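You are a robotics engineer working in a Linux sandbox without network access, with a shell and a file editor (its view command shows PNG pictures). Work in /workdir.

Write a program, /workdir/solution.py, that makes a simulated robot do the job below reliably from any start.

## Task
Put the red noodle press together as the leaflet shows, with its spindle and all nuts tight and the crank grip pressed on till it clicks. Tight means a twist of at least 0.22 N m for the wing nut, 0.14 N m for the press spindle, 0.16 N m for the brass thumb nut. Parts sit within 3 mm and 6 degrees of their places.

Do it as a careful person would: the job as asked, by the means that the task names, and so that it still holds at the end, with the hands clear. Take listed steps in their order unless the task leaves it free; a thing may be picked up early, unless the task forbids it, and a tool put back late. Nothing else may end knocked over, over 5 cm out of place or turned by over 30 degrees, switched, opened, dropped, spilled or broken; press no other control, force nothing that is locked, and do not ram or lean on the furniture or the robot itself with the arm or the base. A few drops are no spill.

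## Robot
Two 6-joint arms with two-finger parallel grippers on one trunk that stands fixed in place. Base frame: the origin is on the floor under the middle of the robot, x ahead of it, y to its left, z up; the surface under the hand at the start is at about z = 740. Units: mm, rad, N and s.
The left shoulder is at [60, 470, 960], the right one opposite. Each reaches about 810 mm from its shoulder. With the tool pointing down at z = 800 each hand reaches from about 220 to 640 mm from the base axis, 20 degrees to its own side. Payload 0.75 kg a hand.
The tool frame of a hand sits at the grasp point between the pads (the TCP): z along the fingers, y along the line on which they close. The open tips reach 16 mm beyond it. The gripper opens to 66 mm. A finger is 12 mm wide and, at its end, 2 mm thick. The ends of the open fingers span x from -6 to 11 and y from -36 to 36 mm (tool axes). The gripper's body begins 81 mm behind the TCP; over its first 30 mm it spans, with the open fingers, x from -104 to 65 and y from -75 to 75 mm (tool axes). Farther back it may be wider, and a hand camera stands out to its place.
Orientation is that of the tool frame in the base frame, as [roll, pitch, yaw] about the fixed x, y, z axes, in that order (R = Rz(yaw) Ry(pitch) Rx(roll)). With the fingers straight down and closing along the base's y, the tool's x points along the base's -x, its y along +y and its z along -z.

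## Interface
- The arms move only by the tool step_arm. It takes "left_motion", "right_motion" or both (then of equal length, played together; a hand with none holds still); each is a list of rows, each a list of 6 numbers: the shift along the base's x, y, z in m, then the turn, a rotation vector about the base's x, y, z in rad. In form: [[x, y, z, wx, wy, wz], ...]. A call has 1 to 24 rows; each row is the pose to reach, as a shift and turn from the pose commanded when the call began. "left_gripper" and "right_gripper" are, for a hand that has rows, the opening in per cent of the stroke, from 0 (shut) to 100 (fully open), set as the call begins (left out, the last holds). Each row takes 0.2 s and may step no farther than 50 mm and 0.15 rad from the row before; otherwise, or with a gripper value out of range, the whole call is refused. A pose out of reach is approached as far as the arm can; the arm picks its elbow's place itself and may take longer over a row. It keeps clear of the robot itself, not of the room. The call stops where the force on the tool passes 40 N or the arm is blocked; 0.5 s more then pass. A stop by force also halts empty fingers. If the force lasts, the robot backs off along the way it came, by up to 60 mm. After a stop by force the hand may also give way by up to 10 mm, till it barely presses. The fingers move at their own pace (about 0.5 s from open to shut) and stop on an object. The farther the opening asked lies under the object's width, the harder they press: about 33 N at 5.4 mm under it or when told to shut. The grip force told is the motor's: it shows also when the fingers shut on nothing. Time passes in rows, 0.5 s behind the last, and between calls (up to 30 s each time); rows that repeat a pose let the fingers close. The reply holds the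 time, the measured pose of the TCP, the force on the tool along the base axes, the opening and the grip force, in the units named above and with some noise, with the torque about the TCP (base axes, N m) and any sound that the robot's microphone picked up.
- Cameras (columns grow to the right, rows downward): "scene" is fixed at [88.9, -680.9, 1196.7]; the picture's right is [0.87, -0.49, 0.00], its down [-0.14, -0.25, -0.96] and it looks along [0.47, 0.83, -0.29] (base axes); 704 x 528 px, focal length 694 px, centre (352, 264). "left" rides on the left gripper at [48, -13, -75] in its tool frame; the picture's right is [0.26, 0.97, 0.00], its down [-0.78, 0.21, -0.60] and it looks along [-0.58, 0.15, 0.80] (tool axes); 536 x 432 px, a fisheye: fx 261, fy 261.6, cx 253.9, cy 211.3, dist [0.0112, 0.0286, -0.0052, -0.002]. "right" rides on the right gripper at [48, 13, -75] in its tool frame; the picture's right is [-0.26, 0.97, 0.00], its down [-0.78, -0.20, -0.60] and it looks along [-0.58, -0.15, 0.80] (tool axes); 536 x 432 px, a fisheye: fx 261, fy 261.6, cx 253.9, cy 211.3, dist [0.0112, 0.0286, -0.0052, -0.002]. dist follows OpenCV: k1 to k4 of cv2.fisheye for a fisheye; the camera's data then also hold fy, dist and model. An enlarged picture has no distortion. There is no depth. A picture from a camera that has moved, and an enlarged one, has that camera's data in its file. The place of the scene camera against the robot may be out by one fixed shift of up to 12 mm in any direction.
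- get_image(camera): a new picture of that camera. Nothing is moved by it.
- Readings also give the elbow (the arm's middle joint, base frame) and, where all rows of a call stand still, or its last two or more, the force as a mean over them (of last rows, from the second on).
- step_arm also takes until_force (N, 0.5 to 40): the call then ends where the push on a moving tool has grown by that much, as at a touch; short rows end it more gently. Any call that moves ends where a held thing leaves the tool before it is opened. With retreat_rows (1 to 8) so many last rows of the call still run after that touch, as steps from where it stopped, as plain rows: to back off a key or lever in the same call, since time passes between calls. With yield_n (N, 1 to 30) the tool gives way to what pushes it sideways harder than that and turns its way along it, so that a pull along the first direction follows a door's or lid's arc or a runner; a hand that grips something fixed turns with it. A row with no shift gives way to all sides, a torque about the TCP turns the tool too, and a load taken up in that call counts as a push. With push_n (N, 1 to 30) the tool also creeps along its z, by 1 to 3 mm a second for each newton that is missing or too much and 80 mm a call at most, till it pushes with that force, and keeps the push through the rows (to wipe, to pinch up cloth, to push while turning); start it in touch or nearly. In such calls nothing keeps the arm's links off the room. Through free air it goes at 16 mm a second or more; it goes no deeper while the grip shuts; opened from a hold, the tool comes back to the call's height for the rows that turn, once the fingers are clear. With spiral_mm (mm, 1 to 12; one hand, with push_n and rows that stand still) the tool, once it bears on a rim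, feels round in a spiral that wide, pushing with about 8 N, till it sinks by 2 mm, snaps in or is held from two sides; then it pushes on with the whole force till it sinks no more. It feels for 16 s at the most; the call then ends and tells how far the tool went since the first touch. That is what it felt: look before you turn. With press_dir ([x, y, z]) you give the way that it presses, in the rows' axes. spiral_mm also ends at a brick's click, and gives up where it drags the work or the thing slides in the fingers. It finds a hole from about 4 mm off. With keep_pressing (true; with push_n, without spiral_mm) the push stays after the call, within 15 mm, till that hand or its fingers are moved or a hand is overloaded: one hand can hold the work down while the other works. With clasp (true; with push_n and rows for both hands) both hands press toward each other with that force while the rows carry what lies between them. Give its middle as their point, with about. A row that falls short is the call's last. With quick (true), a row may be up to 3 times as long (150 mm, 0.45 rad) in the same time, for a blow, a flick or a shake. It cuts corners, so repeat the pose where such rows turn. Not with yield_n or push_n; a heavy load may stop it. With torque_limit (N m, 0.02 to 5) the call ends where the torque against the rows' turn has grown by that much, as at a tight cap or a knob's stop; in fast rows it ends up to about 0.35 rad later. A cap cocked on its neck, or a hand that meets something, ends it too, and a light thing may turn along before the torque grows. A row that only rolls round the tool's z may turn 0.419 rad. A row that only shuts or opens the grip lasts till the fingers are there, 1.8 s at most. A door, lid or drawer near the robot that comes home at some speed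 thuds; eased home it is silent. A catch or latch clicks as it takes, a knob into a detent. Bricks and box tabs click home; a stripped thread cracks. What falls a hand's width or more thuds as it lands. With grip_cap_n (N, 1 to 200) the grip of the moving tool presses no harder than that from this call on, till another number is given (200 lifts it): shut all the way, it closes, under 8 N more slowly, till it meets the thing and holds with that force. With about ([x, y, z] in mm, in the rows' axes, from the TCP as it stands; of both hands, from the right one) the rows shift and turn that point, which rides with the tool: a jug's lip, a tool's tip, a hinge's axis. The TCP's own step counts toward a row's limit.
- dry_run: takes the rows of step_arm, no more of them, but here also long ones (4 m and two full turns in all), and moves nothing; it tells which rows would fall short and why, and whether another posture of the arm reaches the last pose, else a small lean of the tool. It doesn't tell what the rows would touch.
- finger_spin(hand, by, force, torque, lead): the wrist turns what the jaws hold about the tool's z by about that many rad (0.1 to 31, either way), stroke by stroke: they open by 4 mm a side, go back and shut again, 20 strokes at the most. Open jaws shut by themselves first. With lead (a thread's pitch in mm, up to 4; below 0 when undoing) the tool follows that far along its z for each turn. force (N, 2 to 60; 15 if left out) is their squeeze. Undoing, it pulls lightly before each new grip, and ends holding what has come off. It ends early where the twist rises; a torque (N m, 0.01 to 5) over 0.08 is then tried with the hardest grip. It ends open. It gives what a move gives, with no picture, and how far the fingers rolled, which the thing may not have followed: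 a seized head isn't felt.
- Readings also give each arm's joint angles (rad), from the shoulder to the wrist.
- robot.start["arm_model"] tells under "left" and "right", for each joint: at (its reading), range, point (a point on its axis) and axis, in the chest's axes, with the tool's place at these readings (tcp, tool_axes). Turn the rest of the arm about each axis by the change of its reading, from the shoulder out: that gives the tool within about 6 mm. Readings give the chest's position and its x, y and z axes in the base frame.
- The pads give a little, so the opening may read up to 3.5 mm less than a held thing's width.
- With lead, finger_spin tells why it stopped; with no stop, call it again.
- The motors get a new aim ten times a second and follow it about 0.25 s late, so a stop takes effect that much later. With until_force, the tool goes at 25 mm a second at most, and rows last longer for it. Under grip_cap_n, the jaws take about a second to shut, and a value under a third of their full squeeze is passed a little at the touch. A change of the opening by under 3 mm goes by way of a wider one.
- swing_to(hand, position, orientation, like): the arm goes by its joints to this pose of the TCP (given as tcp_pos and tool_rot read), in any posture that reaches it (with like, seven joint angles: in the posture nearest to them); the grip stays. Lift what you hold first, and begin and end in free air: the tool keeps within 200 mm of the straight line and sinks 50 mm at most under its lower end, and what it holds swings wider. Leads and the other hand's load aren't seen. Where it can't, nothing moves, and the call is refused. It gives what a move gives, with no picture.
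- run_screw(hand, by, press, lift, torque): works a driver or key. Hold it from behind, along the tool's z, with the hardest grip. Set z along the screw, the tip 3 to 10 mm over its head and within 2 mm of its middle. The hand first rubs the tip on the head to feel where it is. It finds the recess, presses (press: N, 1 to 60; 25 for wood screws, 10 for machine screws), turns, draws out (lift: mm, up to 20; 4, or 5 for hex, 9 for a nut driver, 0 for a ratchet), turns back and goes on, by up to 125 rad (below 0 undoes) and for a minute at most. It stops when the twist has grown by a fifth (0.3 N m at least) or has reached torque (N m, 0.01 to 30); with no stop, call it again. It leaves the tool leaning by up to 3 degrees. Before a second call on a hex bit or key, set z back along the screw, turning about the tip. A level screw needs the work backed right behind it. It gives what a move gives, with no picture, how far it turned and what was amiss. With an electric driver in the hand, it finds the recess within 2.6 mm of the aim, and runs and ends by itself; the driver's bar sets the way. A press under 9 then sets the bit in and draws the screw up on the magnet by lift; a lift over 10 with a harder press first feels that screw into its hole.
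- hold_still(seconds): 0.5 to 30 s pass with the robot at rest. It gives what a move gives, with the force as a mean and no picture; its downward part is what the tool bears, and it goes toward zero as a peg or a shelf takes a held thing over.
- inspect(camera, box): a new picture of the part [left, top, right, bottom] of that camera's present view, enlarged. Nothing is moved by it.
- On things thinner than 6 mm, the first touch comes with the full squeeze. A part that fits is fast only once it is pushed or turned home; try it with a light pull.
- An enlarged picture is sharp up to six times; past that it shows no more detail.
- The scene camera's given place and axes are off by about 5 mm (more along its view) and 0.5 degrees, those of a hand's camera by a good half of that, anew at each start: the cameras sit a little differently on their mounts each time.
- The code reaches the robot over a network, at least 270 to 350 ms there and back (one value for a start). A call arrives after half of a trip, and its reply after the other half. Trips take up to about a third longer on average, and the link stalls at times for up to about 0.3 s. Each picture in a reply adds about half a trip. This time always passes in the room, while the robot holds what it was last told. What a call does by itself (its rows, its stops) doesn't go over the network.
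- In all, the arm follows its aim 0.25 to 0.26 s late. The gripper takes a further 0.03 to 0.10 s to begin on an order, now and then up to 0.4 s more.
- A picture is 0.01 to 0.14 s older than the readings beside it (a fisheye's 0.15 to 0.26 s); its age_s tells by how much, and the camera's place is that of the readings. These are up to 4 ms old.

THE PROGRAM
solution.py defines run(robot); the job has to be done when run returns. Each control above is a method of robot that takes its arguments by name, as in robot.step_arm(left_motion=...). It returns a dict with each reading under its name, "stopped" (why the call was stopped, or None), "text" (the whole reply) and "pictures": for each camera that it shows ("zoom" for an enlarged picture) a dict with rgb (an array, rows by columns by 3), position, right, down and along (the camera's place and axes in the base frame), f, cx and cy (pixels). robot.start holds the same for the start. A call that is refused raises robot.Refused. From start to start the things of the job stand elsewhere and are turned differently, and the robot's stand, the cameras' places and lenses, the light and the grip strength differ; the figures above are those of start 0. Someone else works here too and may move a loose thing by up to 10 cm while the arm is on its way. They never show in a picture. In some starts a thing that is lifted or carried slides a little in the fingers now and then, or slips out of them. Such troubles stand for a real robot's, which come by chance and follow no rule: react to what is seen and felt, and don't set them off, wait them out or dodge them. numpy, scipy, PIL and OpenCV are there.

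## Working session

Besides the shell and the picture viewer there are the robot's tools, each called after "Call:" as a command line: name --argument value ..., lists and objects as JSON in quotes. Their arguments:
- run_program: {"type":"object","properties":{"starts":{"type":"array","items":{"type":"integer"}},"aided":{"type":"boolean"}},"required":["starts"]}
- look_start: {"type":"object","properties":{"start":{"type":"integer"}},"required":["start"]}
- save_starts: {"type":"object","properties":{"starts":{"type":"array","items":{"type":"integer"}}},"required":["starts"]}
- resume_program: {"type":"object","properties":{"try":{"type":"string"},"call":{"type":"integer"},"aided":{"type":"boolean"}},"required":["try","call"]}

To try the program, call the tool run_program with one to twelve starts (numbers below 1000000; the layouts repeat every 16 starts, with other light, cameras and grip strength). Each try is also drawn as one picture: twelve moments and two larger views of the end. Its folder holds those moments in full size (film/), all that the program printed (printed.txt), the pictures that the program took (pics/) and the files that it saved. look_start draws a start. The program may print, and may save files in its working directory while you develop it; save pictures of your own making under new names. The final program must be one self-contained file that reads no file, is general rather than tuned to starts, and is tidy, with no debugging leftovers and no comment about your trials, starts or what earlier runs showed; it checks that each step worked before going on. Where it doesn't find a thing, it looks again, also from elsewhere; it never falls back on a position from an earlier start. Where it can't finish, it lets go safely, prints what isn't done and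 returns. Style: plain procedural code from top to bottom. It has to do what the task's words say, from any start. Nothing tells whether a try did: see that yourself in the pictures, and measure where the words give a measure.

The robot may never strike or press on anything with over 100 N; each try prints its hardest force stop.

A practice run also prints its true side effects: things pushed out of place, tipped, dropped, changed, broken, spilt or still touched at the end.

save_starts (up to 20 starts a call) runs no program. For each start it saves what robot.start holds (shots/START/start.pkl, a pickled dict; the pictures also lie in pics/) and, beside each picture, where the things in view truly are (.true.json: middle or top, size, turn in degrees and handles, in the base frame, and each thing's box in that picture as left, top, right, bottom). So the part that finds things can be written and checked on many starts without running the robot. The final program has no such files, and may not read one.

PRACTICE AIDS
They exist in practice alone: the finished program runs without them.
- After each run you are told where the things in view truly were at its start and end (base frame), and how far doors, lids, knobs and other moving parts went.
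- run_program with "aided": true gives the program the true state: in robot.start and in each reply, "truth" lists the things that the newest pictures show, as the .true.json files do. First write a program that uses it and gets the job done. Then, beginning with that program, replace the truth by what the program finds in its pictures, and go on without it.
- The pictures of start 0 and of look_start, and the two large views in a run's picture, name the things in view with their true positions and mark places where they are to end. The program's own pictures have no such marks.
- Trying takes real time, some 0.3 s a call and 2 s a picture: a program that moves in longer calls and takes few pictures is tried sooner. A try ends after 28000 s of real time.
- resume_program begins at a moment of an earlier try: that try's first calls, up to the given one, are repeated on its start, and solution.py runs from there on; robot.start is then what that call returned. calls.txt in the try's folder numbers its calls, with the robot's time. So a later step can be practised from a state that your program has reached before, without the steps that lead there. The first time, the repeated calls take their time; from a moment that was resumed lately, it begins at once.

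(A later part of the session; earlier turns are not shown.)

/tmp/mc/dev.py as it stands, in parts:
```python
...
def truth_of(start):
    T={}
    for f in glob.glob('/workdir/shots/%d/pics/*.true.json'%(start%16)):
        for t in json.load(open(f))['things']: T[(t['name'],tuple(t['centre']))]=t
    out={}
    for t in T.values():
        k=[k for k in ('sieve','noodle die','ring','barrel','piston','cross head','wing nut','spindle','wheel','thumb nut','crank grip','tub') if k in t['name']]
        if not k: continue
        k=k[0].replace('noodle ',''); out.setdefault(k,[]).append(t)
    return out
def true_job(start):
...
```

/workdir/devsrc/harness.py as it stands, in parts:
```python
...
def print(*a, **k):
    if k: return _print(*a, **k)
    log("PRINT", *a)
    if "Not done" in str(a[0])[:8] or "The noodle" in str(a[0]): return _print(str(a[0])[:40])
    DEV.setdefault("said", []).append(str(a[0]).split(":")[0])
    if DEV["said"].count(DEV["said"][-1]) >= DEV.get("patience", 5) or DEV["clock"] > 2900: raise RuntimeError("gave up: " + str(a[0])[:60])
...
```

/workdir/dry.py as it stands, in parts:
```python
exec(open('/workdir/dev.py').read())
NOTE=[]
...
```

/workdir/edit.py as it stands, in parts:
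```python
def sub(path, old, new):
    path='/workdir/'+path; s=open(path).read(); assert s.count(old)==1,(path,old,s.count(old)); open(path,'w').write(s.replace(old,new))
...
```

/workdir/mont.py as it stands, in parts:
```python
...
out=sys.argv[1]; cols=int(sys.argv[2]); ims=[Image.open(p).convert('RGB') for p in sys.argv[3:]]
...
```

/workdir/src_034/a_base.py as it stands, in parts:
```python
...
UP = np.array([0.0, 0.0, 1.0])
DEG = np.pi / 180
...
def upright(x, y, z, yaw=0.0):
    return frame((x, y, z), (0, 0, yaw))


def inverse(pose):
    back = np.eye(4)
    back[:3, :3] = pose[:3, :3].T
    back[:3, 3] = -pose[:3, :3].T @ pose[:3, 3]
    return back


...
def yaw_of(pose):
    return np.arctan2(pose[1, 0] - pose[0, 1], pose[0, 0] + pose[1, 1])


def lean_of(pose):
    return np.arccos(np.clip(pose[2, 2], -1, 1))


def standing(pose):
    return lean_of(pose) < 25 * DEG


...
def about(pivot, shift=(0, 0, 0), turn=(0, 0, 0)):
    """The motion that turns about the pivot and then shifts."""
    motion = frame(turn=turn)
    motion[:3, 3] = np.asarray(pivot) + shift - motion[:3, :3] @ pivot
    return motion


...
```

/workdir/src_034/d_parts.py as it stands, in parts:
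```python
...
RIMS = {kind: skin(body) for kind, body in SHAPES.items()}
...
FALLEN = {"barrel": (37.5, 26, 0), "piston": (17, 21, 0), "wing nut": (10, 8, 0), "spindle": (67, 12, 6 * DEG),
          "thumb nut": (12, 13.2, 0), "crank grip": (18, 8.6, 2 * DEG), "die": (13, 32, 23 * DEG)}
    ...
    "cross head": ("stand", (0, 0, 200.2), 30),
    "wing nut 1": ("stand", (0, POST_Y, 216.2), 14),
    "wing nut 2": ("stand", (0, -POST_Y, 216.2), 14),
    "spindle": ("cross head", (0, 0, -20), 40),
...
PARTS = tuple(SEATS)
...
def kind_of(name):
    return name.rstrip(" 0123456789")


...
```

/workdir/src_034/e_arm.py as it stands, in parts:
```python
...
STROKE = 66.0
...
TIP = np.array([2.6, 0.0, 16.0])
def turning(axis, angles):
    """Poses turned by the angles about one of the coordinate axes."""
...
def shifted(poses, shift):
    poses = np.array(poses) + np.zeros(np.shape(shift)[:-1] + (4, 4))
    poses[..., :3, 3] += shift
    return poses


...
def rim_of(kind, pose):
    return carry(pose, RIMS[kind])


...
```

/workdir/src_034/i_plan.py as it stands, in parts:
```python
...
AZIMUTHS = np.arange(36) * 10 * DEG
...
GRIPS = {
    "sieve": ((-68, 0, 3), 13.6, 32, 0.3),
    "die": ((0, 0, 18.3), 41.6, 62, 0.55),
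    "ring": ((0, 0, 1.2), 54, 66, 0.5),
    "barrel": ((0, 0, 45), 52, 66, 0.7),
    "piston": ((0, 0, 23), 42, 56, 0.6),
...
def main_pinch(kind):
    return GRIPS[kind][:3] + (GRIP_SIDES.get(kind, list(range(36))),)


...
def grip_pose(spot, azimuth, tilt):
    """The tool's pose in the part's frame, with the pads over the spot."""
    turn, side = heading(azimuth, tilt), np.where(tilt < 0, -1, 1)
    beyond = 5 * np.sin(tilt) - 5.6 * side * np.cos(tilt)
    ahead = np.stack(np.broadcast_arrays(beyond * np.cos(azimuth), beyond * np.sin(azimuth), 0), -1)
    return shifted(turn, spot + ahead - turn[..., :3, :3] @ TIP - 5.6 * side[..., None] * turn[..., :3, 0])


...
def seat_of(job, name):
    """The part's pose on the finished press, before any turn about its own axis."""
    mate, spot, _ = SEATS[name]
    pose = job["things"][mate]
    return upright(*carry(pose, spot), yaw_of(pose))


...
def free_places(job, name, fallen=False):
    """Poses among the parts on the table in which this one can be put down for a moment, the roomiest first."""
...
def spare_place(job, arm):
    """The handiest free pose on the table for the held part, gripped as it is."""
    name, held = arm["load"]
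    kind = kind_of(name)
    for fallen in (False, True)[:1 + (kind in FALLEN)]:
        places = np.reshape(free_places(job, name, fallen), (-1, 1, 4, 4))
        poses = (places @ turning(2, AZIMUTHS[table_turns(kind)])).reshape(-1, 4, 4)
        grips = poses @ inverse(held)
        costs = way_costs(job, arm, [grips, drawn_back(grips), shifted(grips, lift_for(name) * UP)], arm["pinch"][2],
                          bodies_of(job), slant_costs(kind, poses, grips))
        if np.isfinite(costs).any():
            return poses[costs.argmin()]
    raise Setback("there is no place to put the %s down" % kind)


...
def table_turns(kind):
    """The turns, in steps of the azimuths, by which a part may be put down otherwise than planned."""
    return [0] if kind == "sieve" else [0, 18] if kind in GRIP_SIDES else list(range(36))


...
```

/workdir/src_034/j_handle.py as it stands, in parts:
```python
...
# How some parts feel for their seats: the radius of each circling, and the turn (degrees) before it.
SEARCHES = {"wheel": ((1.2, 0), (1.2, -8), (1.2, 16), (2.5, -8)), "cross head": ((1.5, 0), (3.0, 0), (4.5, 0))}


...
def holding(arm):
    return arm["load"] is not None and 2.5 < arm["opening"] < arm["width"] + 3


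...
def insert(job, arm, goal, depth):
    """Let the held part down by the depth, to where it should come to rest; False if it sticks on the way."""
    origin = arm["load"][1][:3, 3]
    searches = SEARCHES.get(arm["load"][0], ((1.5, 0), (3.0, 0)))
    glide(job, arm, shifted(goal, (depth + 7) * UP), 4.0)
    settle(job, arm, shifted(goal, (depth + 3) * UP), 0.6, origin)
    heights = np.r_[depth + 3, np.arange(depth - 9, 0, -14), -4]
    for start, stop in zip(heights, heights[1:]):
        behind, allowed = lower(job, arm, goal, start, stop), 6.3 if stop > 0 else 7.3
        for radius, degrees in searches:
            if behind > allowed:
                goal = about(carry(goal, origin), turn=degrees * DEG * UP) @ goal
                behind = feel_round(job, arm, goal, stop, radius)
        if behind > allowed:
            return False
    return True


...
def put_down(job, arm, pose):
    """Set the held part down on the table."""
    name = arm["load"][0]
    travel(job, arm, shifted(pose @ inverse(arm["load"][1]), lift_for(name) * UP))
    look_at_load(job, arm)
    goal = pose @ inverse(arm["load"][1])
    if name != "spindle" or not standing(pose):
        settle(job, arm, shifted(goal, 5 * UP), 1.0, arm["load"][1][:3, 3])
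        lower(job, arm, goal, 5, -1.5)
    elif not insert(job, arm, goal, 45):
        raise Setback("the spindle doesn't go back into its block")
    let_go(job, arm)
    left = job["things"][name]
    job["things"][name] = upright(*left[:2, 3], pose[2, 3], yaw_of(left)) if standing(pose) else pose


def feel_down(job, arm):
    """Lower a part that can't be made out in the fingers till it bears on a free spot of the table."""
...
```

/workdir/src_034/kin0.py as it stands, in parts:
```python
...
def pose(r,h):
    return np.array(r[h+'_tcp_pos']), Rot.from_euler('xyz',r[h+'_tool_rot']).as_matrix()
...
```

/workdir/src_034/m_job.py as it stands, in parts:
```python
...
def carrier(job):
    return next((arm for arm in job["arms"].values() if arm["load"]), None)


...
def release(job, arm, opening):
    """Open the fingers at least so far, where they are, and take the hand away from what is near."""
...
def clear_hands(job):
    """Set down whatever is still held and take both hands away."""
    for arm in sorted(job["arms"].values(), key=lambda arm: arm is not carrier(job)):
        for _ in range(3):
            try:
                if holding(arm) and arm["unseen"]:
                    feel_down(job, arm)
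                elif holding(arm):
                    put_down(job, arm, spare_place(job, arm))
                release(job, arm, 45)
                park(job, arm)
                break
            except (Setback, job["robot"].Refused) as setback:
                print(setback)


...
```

View /tmp/a.png

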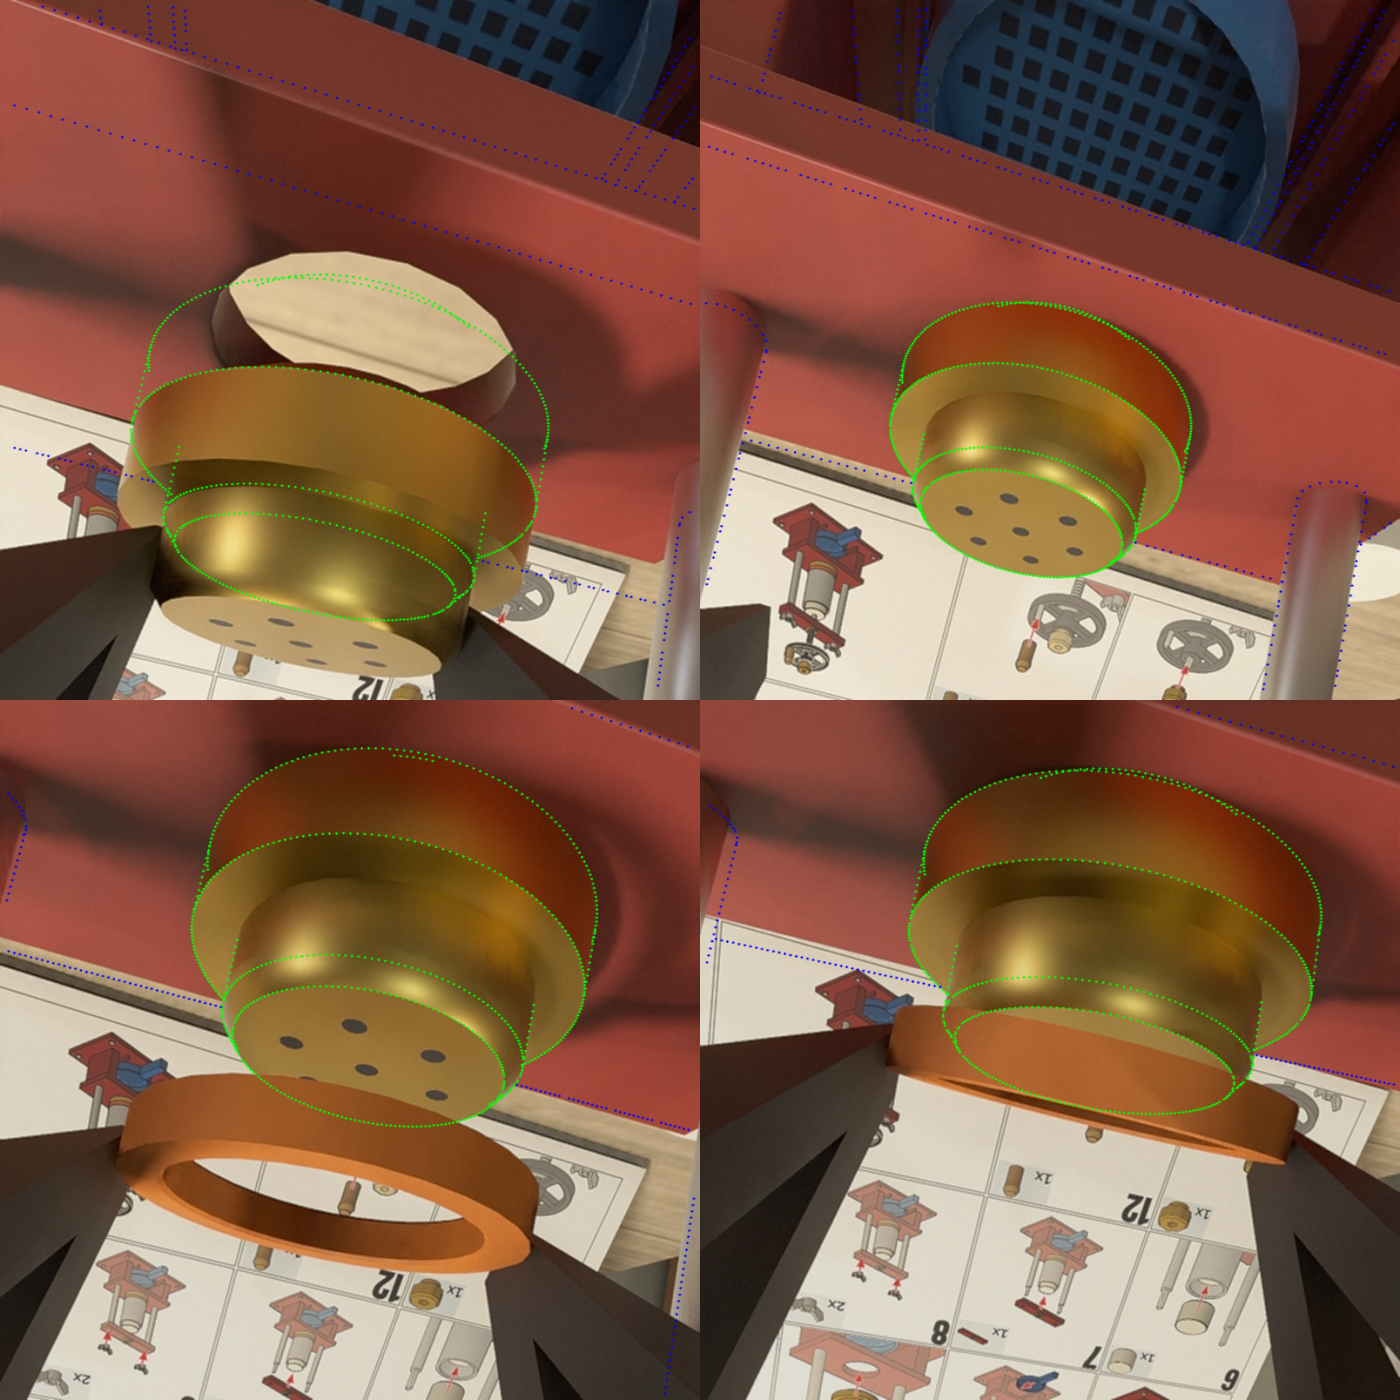

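```bash
cd /workdir; sed -n '/^def finger_corners/,$p' src/e_arm.py; sed -n '/^def standing/,/^$/p;/^def lying/,/^$/p;/^def carry/,/^$/p' src/*.py; cat > /tmp/sp.py <<'E'
exec(open('/workdir/dev.py').read())
from multiprocessing import Pool
def case(a):
    name,lay,tilt=a; kind=kind_of(name)
    job=true_job(lay); job['fitted']=list(PARTS[:PARTS.index(name)]); job['chance']=np.random.default_rng(0)
    for n in job['fitted']: job['things'][n]=seat_of(job,n)
    del job['things'][name]
    arm=job['arms']['left']; arm.setdefault('snags',[]); arm['pinch']=main_pinch(kind); out=[]
    grip=grip_pose(GRIPS[kind][0],np.array(AZIMUTHS[main_pinch(kind)[3][0]]),np.array(tilt*DEG))
    for pitch in (-45,-25,-12,12,25,45):
        held=about(TIP-4*UP,(0,0,0),(0,pitch*DEG,0))@inverse(grip); arm['load']=(name,held)
        try: spare_place(job,arm); out.append('.')
        except Setback: out.append('X')
    return name,tilt,''.join(out)
with Pool(4) as p:
    for r in p.map(case,[(n,14,t) for n in ('sieve','die','ring','cross head','wing nut 1','wheel','thumb nut') for t in (28,48)]): print(r)
E
time timeout 170 python3 /tmp/sp.py; python3 mont.py /tmp/c.png 3 runs/034_start181/pics/{581,702,760}_zoom.png
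```

```text
def finger_corners(opening, z):
    """The corners of both fingers' sections at the given z of the tool."""
    wide = np.interp(z, (-81, -60, -52, 16), (22, 26, 27, 5.6))
    inner, outer = np.interp(z, (-81, 16), (7, 0)), np.interp(z, (-81, -48, 16), (26, 26, 2))
    return np.array([[(TIP[0] + x * wide, side * (opening / 2 + y), z) for x in (-1, 1) for y in (inner, outer)]
                     for side in (1, -1)])


def fingertips(opening):
    """The three edges of each fingertip that the hand's camera sees against the room."""
    edges = (((7.0, 0, 16.4), (-1.6, 0, 16.4)), ((-2.6, 0.1, 15.4), (-10.4, 2.2, -9.6)), ((8.0, 2, 15.4), (13.5, 12, -9.6)))
    return shape(*[line(*[(x, side * (opening / 2 + y), z) for x, y, z in edge]) for edge in edges for side in (1, -1)])


def fingers(opening):
    """The fingers as a shape that hides things, drawn a little thicker than they are."""
    corners = np.concatenate([finger_corners(opening, z) for z in (-81, -52, 16)], 1)
    swell = 1.2 * np.array([(a, b, c) for a, b in SQUARE for c in (1, -1)])
    return shape({"solids": [solid((finger[:, None] + swell).reshape(-1, 3)) for finger in corners]})


def hand_balls(arm, opening):
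    """Balls (x, y, z, radius) in the tool frame that cover the hand."""
    corners = np.stack([finger_corners(opening, z) for z in (16, 9, 2, -6, -14, -23, -32, -41, -50, -60, -70)])
    points = np.concatenate([corners.reshape(-1, 3), corners[:, :, 1::2].mean(2).reshape(-1, 3)])
    thick = corners[4:].reshape(-1, 4, 3)
    flesh = [np.c_[np.einsum("c,ncx->nx", (a, a, 0.5 - a, 0.5 - a), thick), np.ptp(thick[..., 1], axis=1) / 2]
             for a in (0.14, 0.36)]
    rail = [(x, y, -93, 13) for x in (-8, 13) for y in np.linspace(-66, 66, 9)]
    wrist = [(-8, 0, -120, 25), (8, 0, -120, 25), (0, 0, -145, 32), (0, 0, -172, 33), (0, 0, -200, 38), (-48, 0, -127, 20)]
    housing = [(x, y, z, 17) for x, z in ((-72, -130), (-90, -115), (-92, -128)) for y in (-10, 10)]
    camera = [(55, arm["lens"][1, 3], -80, 12), (38, arm["lens"][1, 3], -80, 7)]
    return np.r_[np.c_[points, np.zeros(len(points))], flesh[0], flesh[1], rail, wrist, housing, camera]


def distance_to(bodies, points, reach=90.0):
    """Signed distance of the points from the nearest of the bodies, or the reach where none lies within it."""
    reach = reach + np.zeros(points.shape[:-1])
    nearest = reach.copy()
    for body, pose in bodies:
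        middle, half = body["bounds"].mean(0), np.ptp(body["bounds"], axis=0) / 2
        beyond = abs(points - carry(pose, middle)) - abs(pose[:3, :3]) @ half
        near = np.maximum(np.maximum(beyond[..., 0], beyond[..., 1]), beyond[..., 2]) < reach
        if near.any():
            x, y, z, dx, dy, dz, radius = np.array(body["blocks"], np.float32).T[:, :, None]
            local = carry(inverse(pose), points[near]).astype(np.float32).T
            x, y, z = abs(local[0] - x) - dx, abs(local[1] - y) - dy, abs(local[2] - z) - dz
            aside = np.hypot(np.maximum(x, 0), np.maximum(y, 0)) + np.minimum(np.maximum(x, y), 0) - radius
            gaps = np.hypot(np.maximum(aside, 0), np.maximum(z, 0)) + np.minimum(np.maximum(aside, z), 0)
            nearest[near] = np.minimum(nearest[near], gaps.min(0))
    return nearest


def rim_of(kind, pose):
    return carry(pose, RIMS[kind])


def clearance(job, arm, joints, opening, bodies, load=None, enough=24.0):
    """For each posture, the least room between the arm, with its load (name, pose in the tool), and all else."""
    frames = links(arm, joints)
    balls = hand_balls(arm, opening)
    if load:
        points = rim_of(kind_of(load[0]), load[1])
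        balls = np.r_[balls, np.c_[points, np.zeros(len(points))]]
    centres = balls[:, :3] @ np.swapaxes(frames[-1][..., :3, :3], -1, -2) + frames[-1][..., None, :3, 3]
    share = np.array([[0.4], [0.55], [0.7], [0.85]])
    forearm = frames[2][..., None, :3, 3] * (1 - share) + frames[3][..., None, :3, 3] * share
    centres = np.concatenate([centres, forearm], -2)
    radii, tips = np.r_[balls[:, 3], [40] * 4], np.r_[balls[:, 2] > 0, [False] * 4]
    x, y, z = np.moveaxis(carry(inverse(job["things"]["stand"]), centres), -1, 0)
    table, leaflet, cupboard = z + 5.5 * tips, 175 + 0.45 * z - x, np.maximum.reduce([370 - y, z - 260, -60 - x])
    unseen = np.maximum(y + 360, z - 110)
    misread = np.minimum(tool_at(arm, joints - arm["offsets"]) - frames[-1], 0)[..., None, :3, 3]
    deck = ((centres + misread)[..., ::2] - DECK).max(-1)
    parked = length(centres - carry(rest_pose(other_arm(job, arm)), (-20, 0, -90))) - 125
    gaps = np.minimum.reduce([distance_to(bodies, centres, radii + enough), table, leaflet, cupboard, unseen, deck, parked])
    return (gaps + 2.5 * tips - radii).min(-1)


def carry(pose, points):
    return np.asarray(points, float) @ pose[:3, :3].T + pose[:3, 3]

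def standing(pose):
    return lean_of(pose) < 25 * DEG

def lying(kind, yaws):
    """The poses of a fallen part over the origin, with its top toward the yaws."""
    middle, height, rise = FALLEN[kind]
    return turning(2, yaws) @ frame(height * UP, (0, np.pi / 2 - rise, 0)) @ frame(-middle * UP, np.pi / 2 * UP)

('sieve', 28, '.....X')
('sieve', 48, '...XXX')
('die', 28, '......')
('die', 48, '......')
('ring', 28, '.....X')
('ring', 48, '...XXX')
('cross head', 28, '.....X')
('cross head', 48, '...XXX')
('wing nut 1', 28, '.....X')
('wing nut 1', 48, '...XXX')
('wheel', 28, '.....X')
('wheel', 48, '....XX')
('thumb nut', 28, '......')
('thumb nut', 48, '......')
real	0m5.116s
user	0m8.985s
sys	0m0.460s
```

View /tmp/c.png

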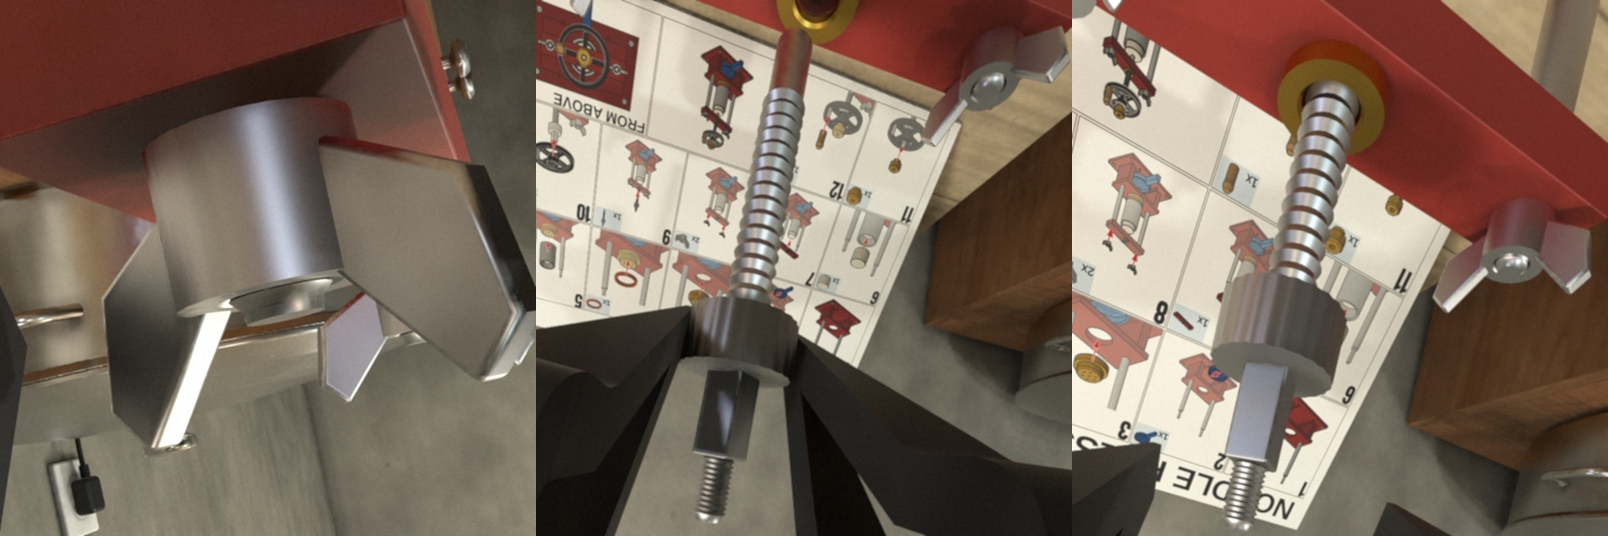

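```bash
cd /workdir; python3 - <<'E'
from edit import *
sub('src/i_plan.py','''    """The handiest free pose on the table for the held part, gripped as it is."""
    name, held = arm["load"]
    kind = kind_of(name)
    for fallen in (False, True)[:1 + (kind in FALLEN)]:
        places = np.reshape(free_places(job, name, fallen), (-1, 1, 4, 4))
        poses = (places @ turning(2, AZIMUTHS[table_turns(kind)])).reshape(-1, 4, 4)
        grips = poses @ inverse(held)
''','''    """The handiest free pose on the table for the held part, gripped as it is: upright, lying, or leaning on its rim."""
    name, held = arm["load"]
    kind = kind_of(name)
    leaning = [(False, side * degrees) for degrees in (15, 30, 45) for side in (1, -1) if name != "spindle"]
    for fallen, degrees in [(False, 0)] + [(True, 0)] * (kind in FALLEN) + leaning:
        places = np.reshape(free_places(job, name, fallen), (-1, 1, 4, 4))
        rock = inverse(held) @ turning(1, degrees * DEG) @ held
        rock = shifted(rock, -rock[:3, 3])
        rock = shifted(rock, -rim_of(kind, rock)[:, 2].min() * UP)
        poses = (places @ turning(2, AZIMUTHS[table_turns(kind)]) @ rock).reshape(-1, 4, 4)
        grips = poses @ inverse(held)
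''')
sub('src/j_handle.py','''    left = job["things"][name]
    job["things"][name] = upright(*left[:2, 3], pose[2, 3], yaw_of(left)) if standing(pose) else pose
''','''    left, foot = job["things"][name], rim_of(kind_of(name), pose)[:, 2].min()
    job["things"][name] = upright(*left[:2, 3], foot, yaw_of(left)) if lean_of(pose) < 55 * DEG else pose
''')
sub('src/j_handle.py','''SEARCHES = {"wheel": ((1.2, 0), (1.2, -8), (1.2, 16), (2.5, -8)), "cross head": ((1.5, 0), (3.0, 0), (4.5, 0))}
''','''WIDE_SEARCH = ((1.5, 0), (3.0, 0), (4.5, 0))
SEARCHES = {"wheel": ((1.2, 0), (1.2, -8), (1.2, 16), (2.5, -8)), "cross head": WIDE_SEARCH, "spindle": WIDE_SEARCH}
''')
sub('src/j_handle.py','''SEARCHES.get(arm["load"][0], ((1.5, 0), (3.0, 0)))''','''SEARCHES.get(arm["load"][0], WIDE_SEARCH[:2])''')
sub('src/m_job.py','''    """Set down whatever is still held and take both hands away."""
    for arm in sorted(job["arms"].values(), key=lambda arm: arm is not carrier(job)):
        for _ in range(3):
            try:
                if holding(arm) and arm["unseen"]:
                    feel_down(job, arm)
                elif holding(arm):
                    put_down(job, arm, spare_place(job, arm))
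                release(job, arm, 45)
''','''    """Set down whatever is still held, by sight or else by feel, and take both hands away."""
    for arm in sorted(job["arms"].values(), key=lambda arm: arm is not carrier(job)):
        for attempt in range(4):
            try:
                if holding(arm) and not attempt and not arm["unseen"]:
                    put_down(job, arm, spare_place(job, arm))
                elif holding(arm) and attempt < 3:
                    feel_down(job, arm)
                release(job, arm, min(arm["opening"] + 12, STROKE) if holding(arm) else 45)
''')
E
python3 - <<'E'
exec(open('/workdir/dev.py').read())
print({k:round(float(v[:,2].min()),2) for k,v in RIMS.items()})
E
cat > /tmp/sp.py <<'E'
exec(open('/workdir/dev.py').read())
from multiprocessing import Pool
def case(a):
    name,lay,tilt=a; kind=kind_of(name)
    job=true_job(lay); job['fitted']=list(PARTS[:PARTS.index(name)]); job['chance']=np.random.default_rng(0)
    for n in job['fitted']: job['things'][n]=seat_of(job,n)
    del job['things'][name]
    arm=job['arms']['left']; arm.setdefault('snags',[]); arm['pinch']=main_pinch(kind); out=[]
    grip=grip_pose(GRIPS[kind][0],np.array(AZIMUTHS[main_pinch(kind)[3][0]]),np.array(tilt*DEG))
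    for pitch in (-45,-25,0,12,25,45):
        held=about(TIP-4*UP,(0,0,0),(0,pitch*DEG,0))@inverse(grip); arm['load']=(name,held)
        try: p=spare_place(job,arm); out.append('%d/%.1f'%(round(lean_of(p)/DEG),rim_of(kind,p)[:,2].min()))
        except Setback: out.append('X')
    return name,tilt,' '.join(out)
with Pool(4) as p:
    for r in p.map(case,[(n,14,t) for n in PARTS if n!='wing nut 2' for t in (28,48)]): print(r)
E
time timeout 170 python3 /tmp/sp.py
```

```text
{'sieve': 0.0, 'die': 0.0, 'ring': 0.0, 'barrel': 0.0, 'piston': 1.8, 'cross head': 0.0, 'wing nut': 0.0, 'spindle': 0.0, 'wheel': 0.0, 'thumb nut': 0.0, 'crank grip': 0.0, 'tub': 0.0, 'block': 0.0, 'stand': 0.0}
('sieve', 28, '0/740.0 0/740.0 0/740.0 0/740.0 0/740.0 15/740.0')
('sieve', 48, '0/740.0 0/740.0 0/740.0 15/740.0 15/740.0 30/740.0')
('die', 28, '0/740.0 0/740.0 0/740.0 0/740.0 0/740.0 67/744.5')
('die', 48, '0/740.0 0/740.0 0/740.0 0/740.0 67/744.5 67/744.4')
('ring', 28, '0/740.0 0/740.0 0/740.0 0/740.0 0/740.0 15/740.0')
('ring', 48, '0/740.0 0/740.0 0/740.0 15/740.0 15/740.0 30/740.0')
('barrel', 28, '0/740.0 0/740.0 0/740.0 0/740.0 0/740.0 0/740.0')
('barrel', 48, '0/740.0 0/740.0 0/740.0 0/740.0 0/740.0 90/740.0')
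('piston', 28, '0/740.0 0/740.0 0/740.0 0/740.0 0/740.0 90/740.0')
('piston', 48, '0/740.0 0/740.0 0/740.0 0/740.0 90/740.0 90/740.0')
('cross head', 28, '0/740.0 0/740.0 0/740.0 0/740.0 0/740.0 15/740.0')
('cross head', 48, '0/740.0 0/740.0 0/740.0 15/740.0 15/740.0 30/740.0')
('wing nut 1', 28, '0/740.0 0/740.0 0/740.0 0/740.0 0/740.0 15/740.0')
('wing nut 1', 48, '0/740.0 0/740.0 0/740.0 15/740.0 15/740.0 45/740.0')
('spindle', 28, 'X X X 84/740.0 0/744.0 0/744.0')
('spindle', 48, 'X X 0/744.0 0/744.0 0/744.0 84/740.0')
('wheel', 28, '0/740.0 0/740.0 0/740.0 0/740.0 0/740.0 15/740.0')
('wheel', 48, '0/740.0 0/740.0 0/740.0 0/740.0 15/740.0 30/740.0')
('thumb nut', 28, '0/740.0 0/740.0 0/740.0 0/740.0 0/740.0 90/739.9')
('thumb nut', 48, '0/740.0 0/740.0 0/740.0 0/740.0 90/739.9 90/739.9')
('crank grip', 28, '0/740.0 0/740.0 0/740.0 0/740.0 0/740.0 88/740.0')
('crank grip', 48, '0/740.0 0/740.0 0/740.0 0/740.0 88/740.0 88/740.0')
real	0m7.689s
user	0m13.162s
sys	0m0.655s
```

```bash
cd /workdir; python3 - <<'E'
from edit import *
sub('src/i_plan.py','''-rim_of(kind, rock)[:, 2].min() * UP)''','''-rim_of(kind, rock)[:, 2].min(initial=0) * UP)''')
sub('src/j_handle.py','''rim_of(kind_of(name), pose)[:, 2].min()
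    job["things"][name] = upright''','''rim_of(kind_of(name), pose)[:, 2].min(initial=pose[2, 3])
    job["things"][name] = upright''')
E
timeout 100 python3 /tmp/sp.py | grep -E "ring|piston"; ./build.sh; python3 - < lint.py; (timeout 100 python3 dry.py 7 2>&1 | tail -2) & (timeout 100 python3 dry.py 5 2>&1 | tail -2); wait; ./build.sh; diff solution_034.py solution.py; rm -rf src_035; cp -r src src_035; cp solution.py solution_035.py
```

```text
('ring', 28, '0/740.0 0/740.0 0/740.0 0/740.0 0/740.0 15/740.0')
('ring', 48, '0/740.0 0/740.0 0/740.0 15/740.0 15/740.0 30/740.0')
('piston', 28, '0/741.8 0/741.8 0/741.8 0/741.8 0/741.8 90/740.0')
('piston', 48, '0/741.8 0/741.8 0/741.8 0/741.8 90/740.0 90/740.0')
2400 solution.py
unused ['run']
longest line 125
7 27s  |spe [2.0]wh@r38/20:4.2 [0.9]l-30/63:11.9 th(611,68) th(591,96) th(588,131) th(603,162) [0.7]th@l-69/28:1.7 [0.9]l-40/48:1.2 l115/r50 |whl [2.0]l-120/35:2.6
5 27s  |sie [0.7]wi@l-10/10:3.0 [0.6]l74/10:1.4 |spe [2.3]wh@r40/35:4.7 [0.9]l-30/63:7.6 th(633,78) ELB th(613,106) th(593,135) th(608,166) [0.7]th@l-57/28:1.7 [0.9]l-40/48:1.2 l115/r50 |whl [2.0]l-100/35:2.7
2400 solution.py
1463c1463
<     """The handiest free pose on the table for the held part, gripped as it is."""
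---
>     """The handiest free pose on the table for the held part, gripped as it is: upright, lying, or leaning on its rim."""
1466c1466,1467
<     for fallen in (False, True)[:1 + (kind in FALLEN)]:
---
>     leaning = [(False, side * degrees) for degrees in (15, 30, 45) for side in (1, -1) if name != "spindle"]
>     for fallen, degrees in [(False, 0)] + [(True, 0)] * (kind in FALLEN) + leaning:
1468c1469,1472
<         poses = (places @ turning(2, AZIMUTHS[table_turns(kind)])).reshape(-1, 4, 4)
---
>         rock = inverse(held) @ turning(1, degrees * DEG) @ held
>         rock = shifted(rock, -rock[:3, 3])
>         rock = shifted(rock, -rim_of(kind, rock)[:, 2].min(initial=0) * UP)
>         poses = (places @ turning(2, AZIMUTHS[table_turns(kind)]) @ rock).reshape(-1, 4, 4)
1550c1554,1555
< SEARCHES = {"wheel": ((1.2, 0), (1.2, -8), (1.2, 16), (2.5, -8)), "cross head": ((1.5, 0), (3.0, 0), (4.5, 0))}
---
> WIDE_SEARCH = ((1.5, 0), (3.0, 0), (4.5, 0))
> SEARCHES = {"wheel": ((1.2, 0), (1.2, -8), (1.2, 16), (2.5, -8)), "cross head": WIDE_SEARCH, "spindle": WIDE_SEARCH}
1717c1722
<     searches = SEARCHES.get(arm["load"][0], ((1.5, 0), (3.0, 0)))
---
>     searches = SEARCHES.get(arm["load"][0], WIDE_SEARCH[:2])
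1776,1777c1781,1782
<     left = job["things"][name]
<     job["things"][name] = upright(*left[:2, 3], pose[2, 3], yaw_of(left)) if standing(pose) else pose
---
>     left, foot = job["things"][name], rim_of(kind_of(name), pose)[:, 2].min(initial=pose[2, 3])
>     job["things"][name] = upright(*left[:2, 3], foot, yaw_of(left)) if lean_of(pose) < 55 * DEG else pose
2373c2378
<     """Set down whatever is still held and take both hands away."""
---
>     """Set down whatever is still held, by sight or else by feel, and take both hands away."""
2375c2380
<         for _ in range(3):
---
>         for attempt in range(4):
2377,2379c2382
<                 if holding(arm) and arm["unseen"]:
<                     feel_down(job, arm)
<                 elif holding(arm):
---
>                 if holding(arm) and not attempt and not arm["unseen"]:
2381c2384,2386
<                 release(job, arm, 45)
---
>                 elif holding(arm) and attempt < 3:
>                     feel_down(job, arm)
>                 release(job, arm, min(arm["opening"] + 12, STROKE) if holding(arm) else 45)
```

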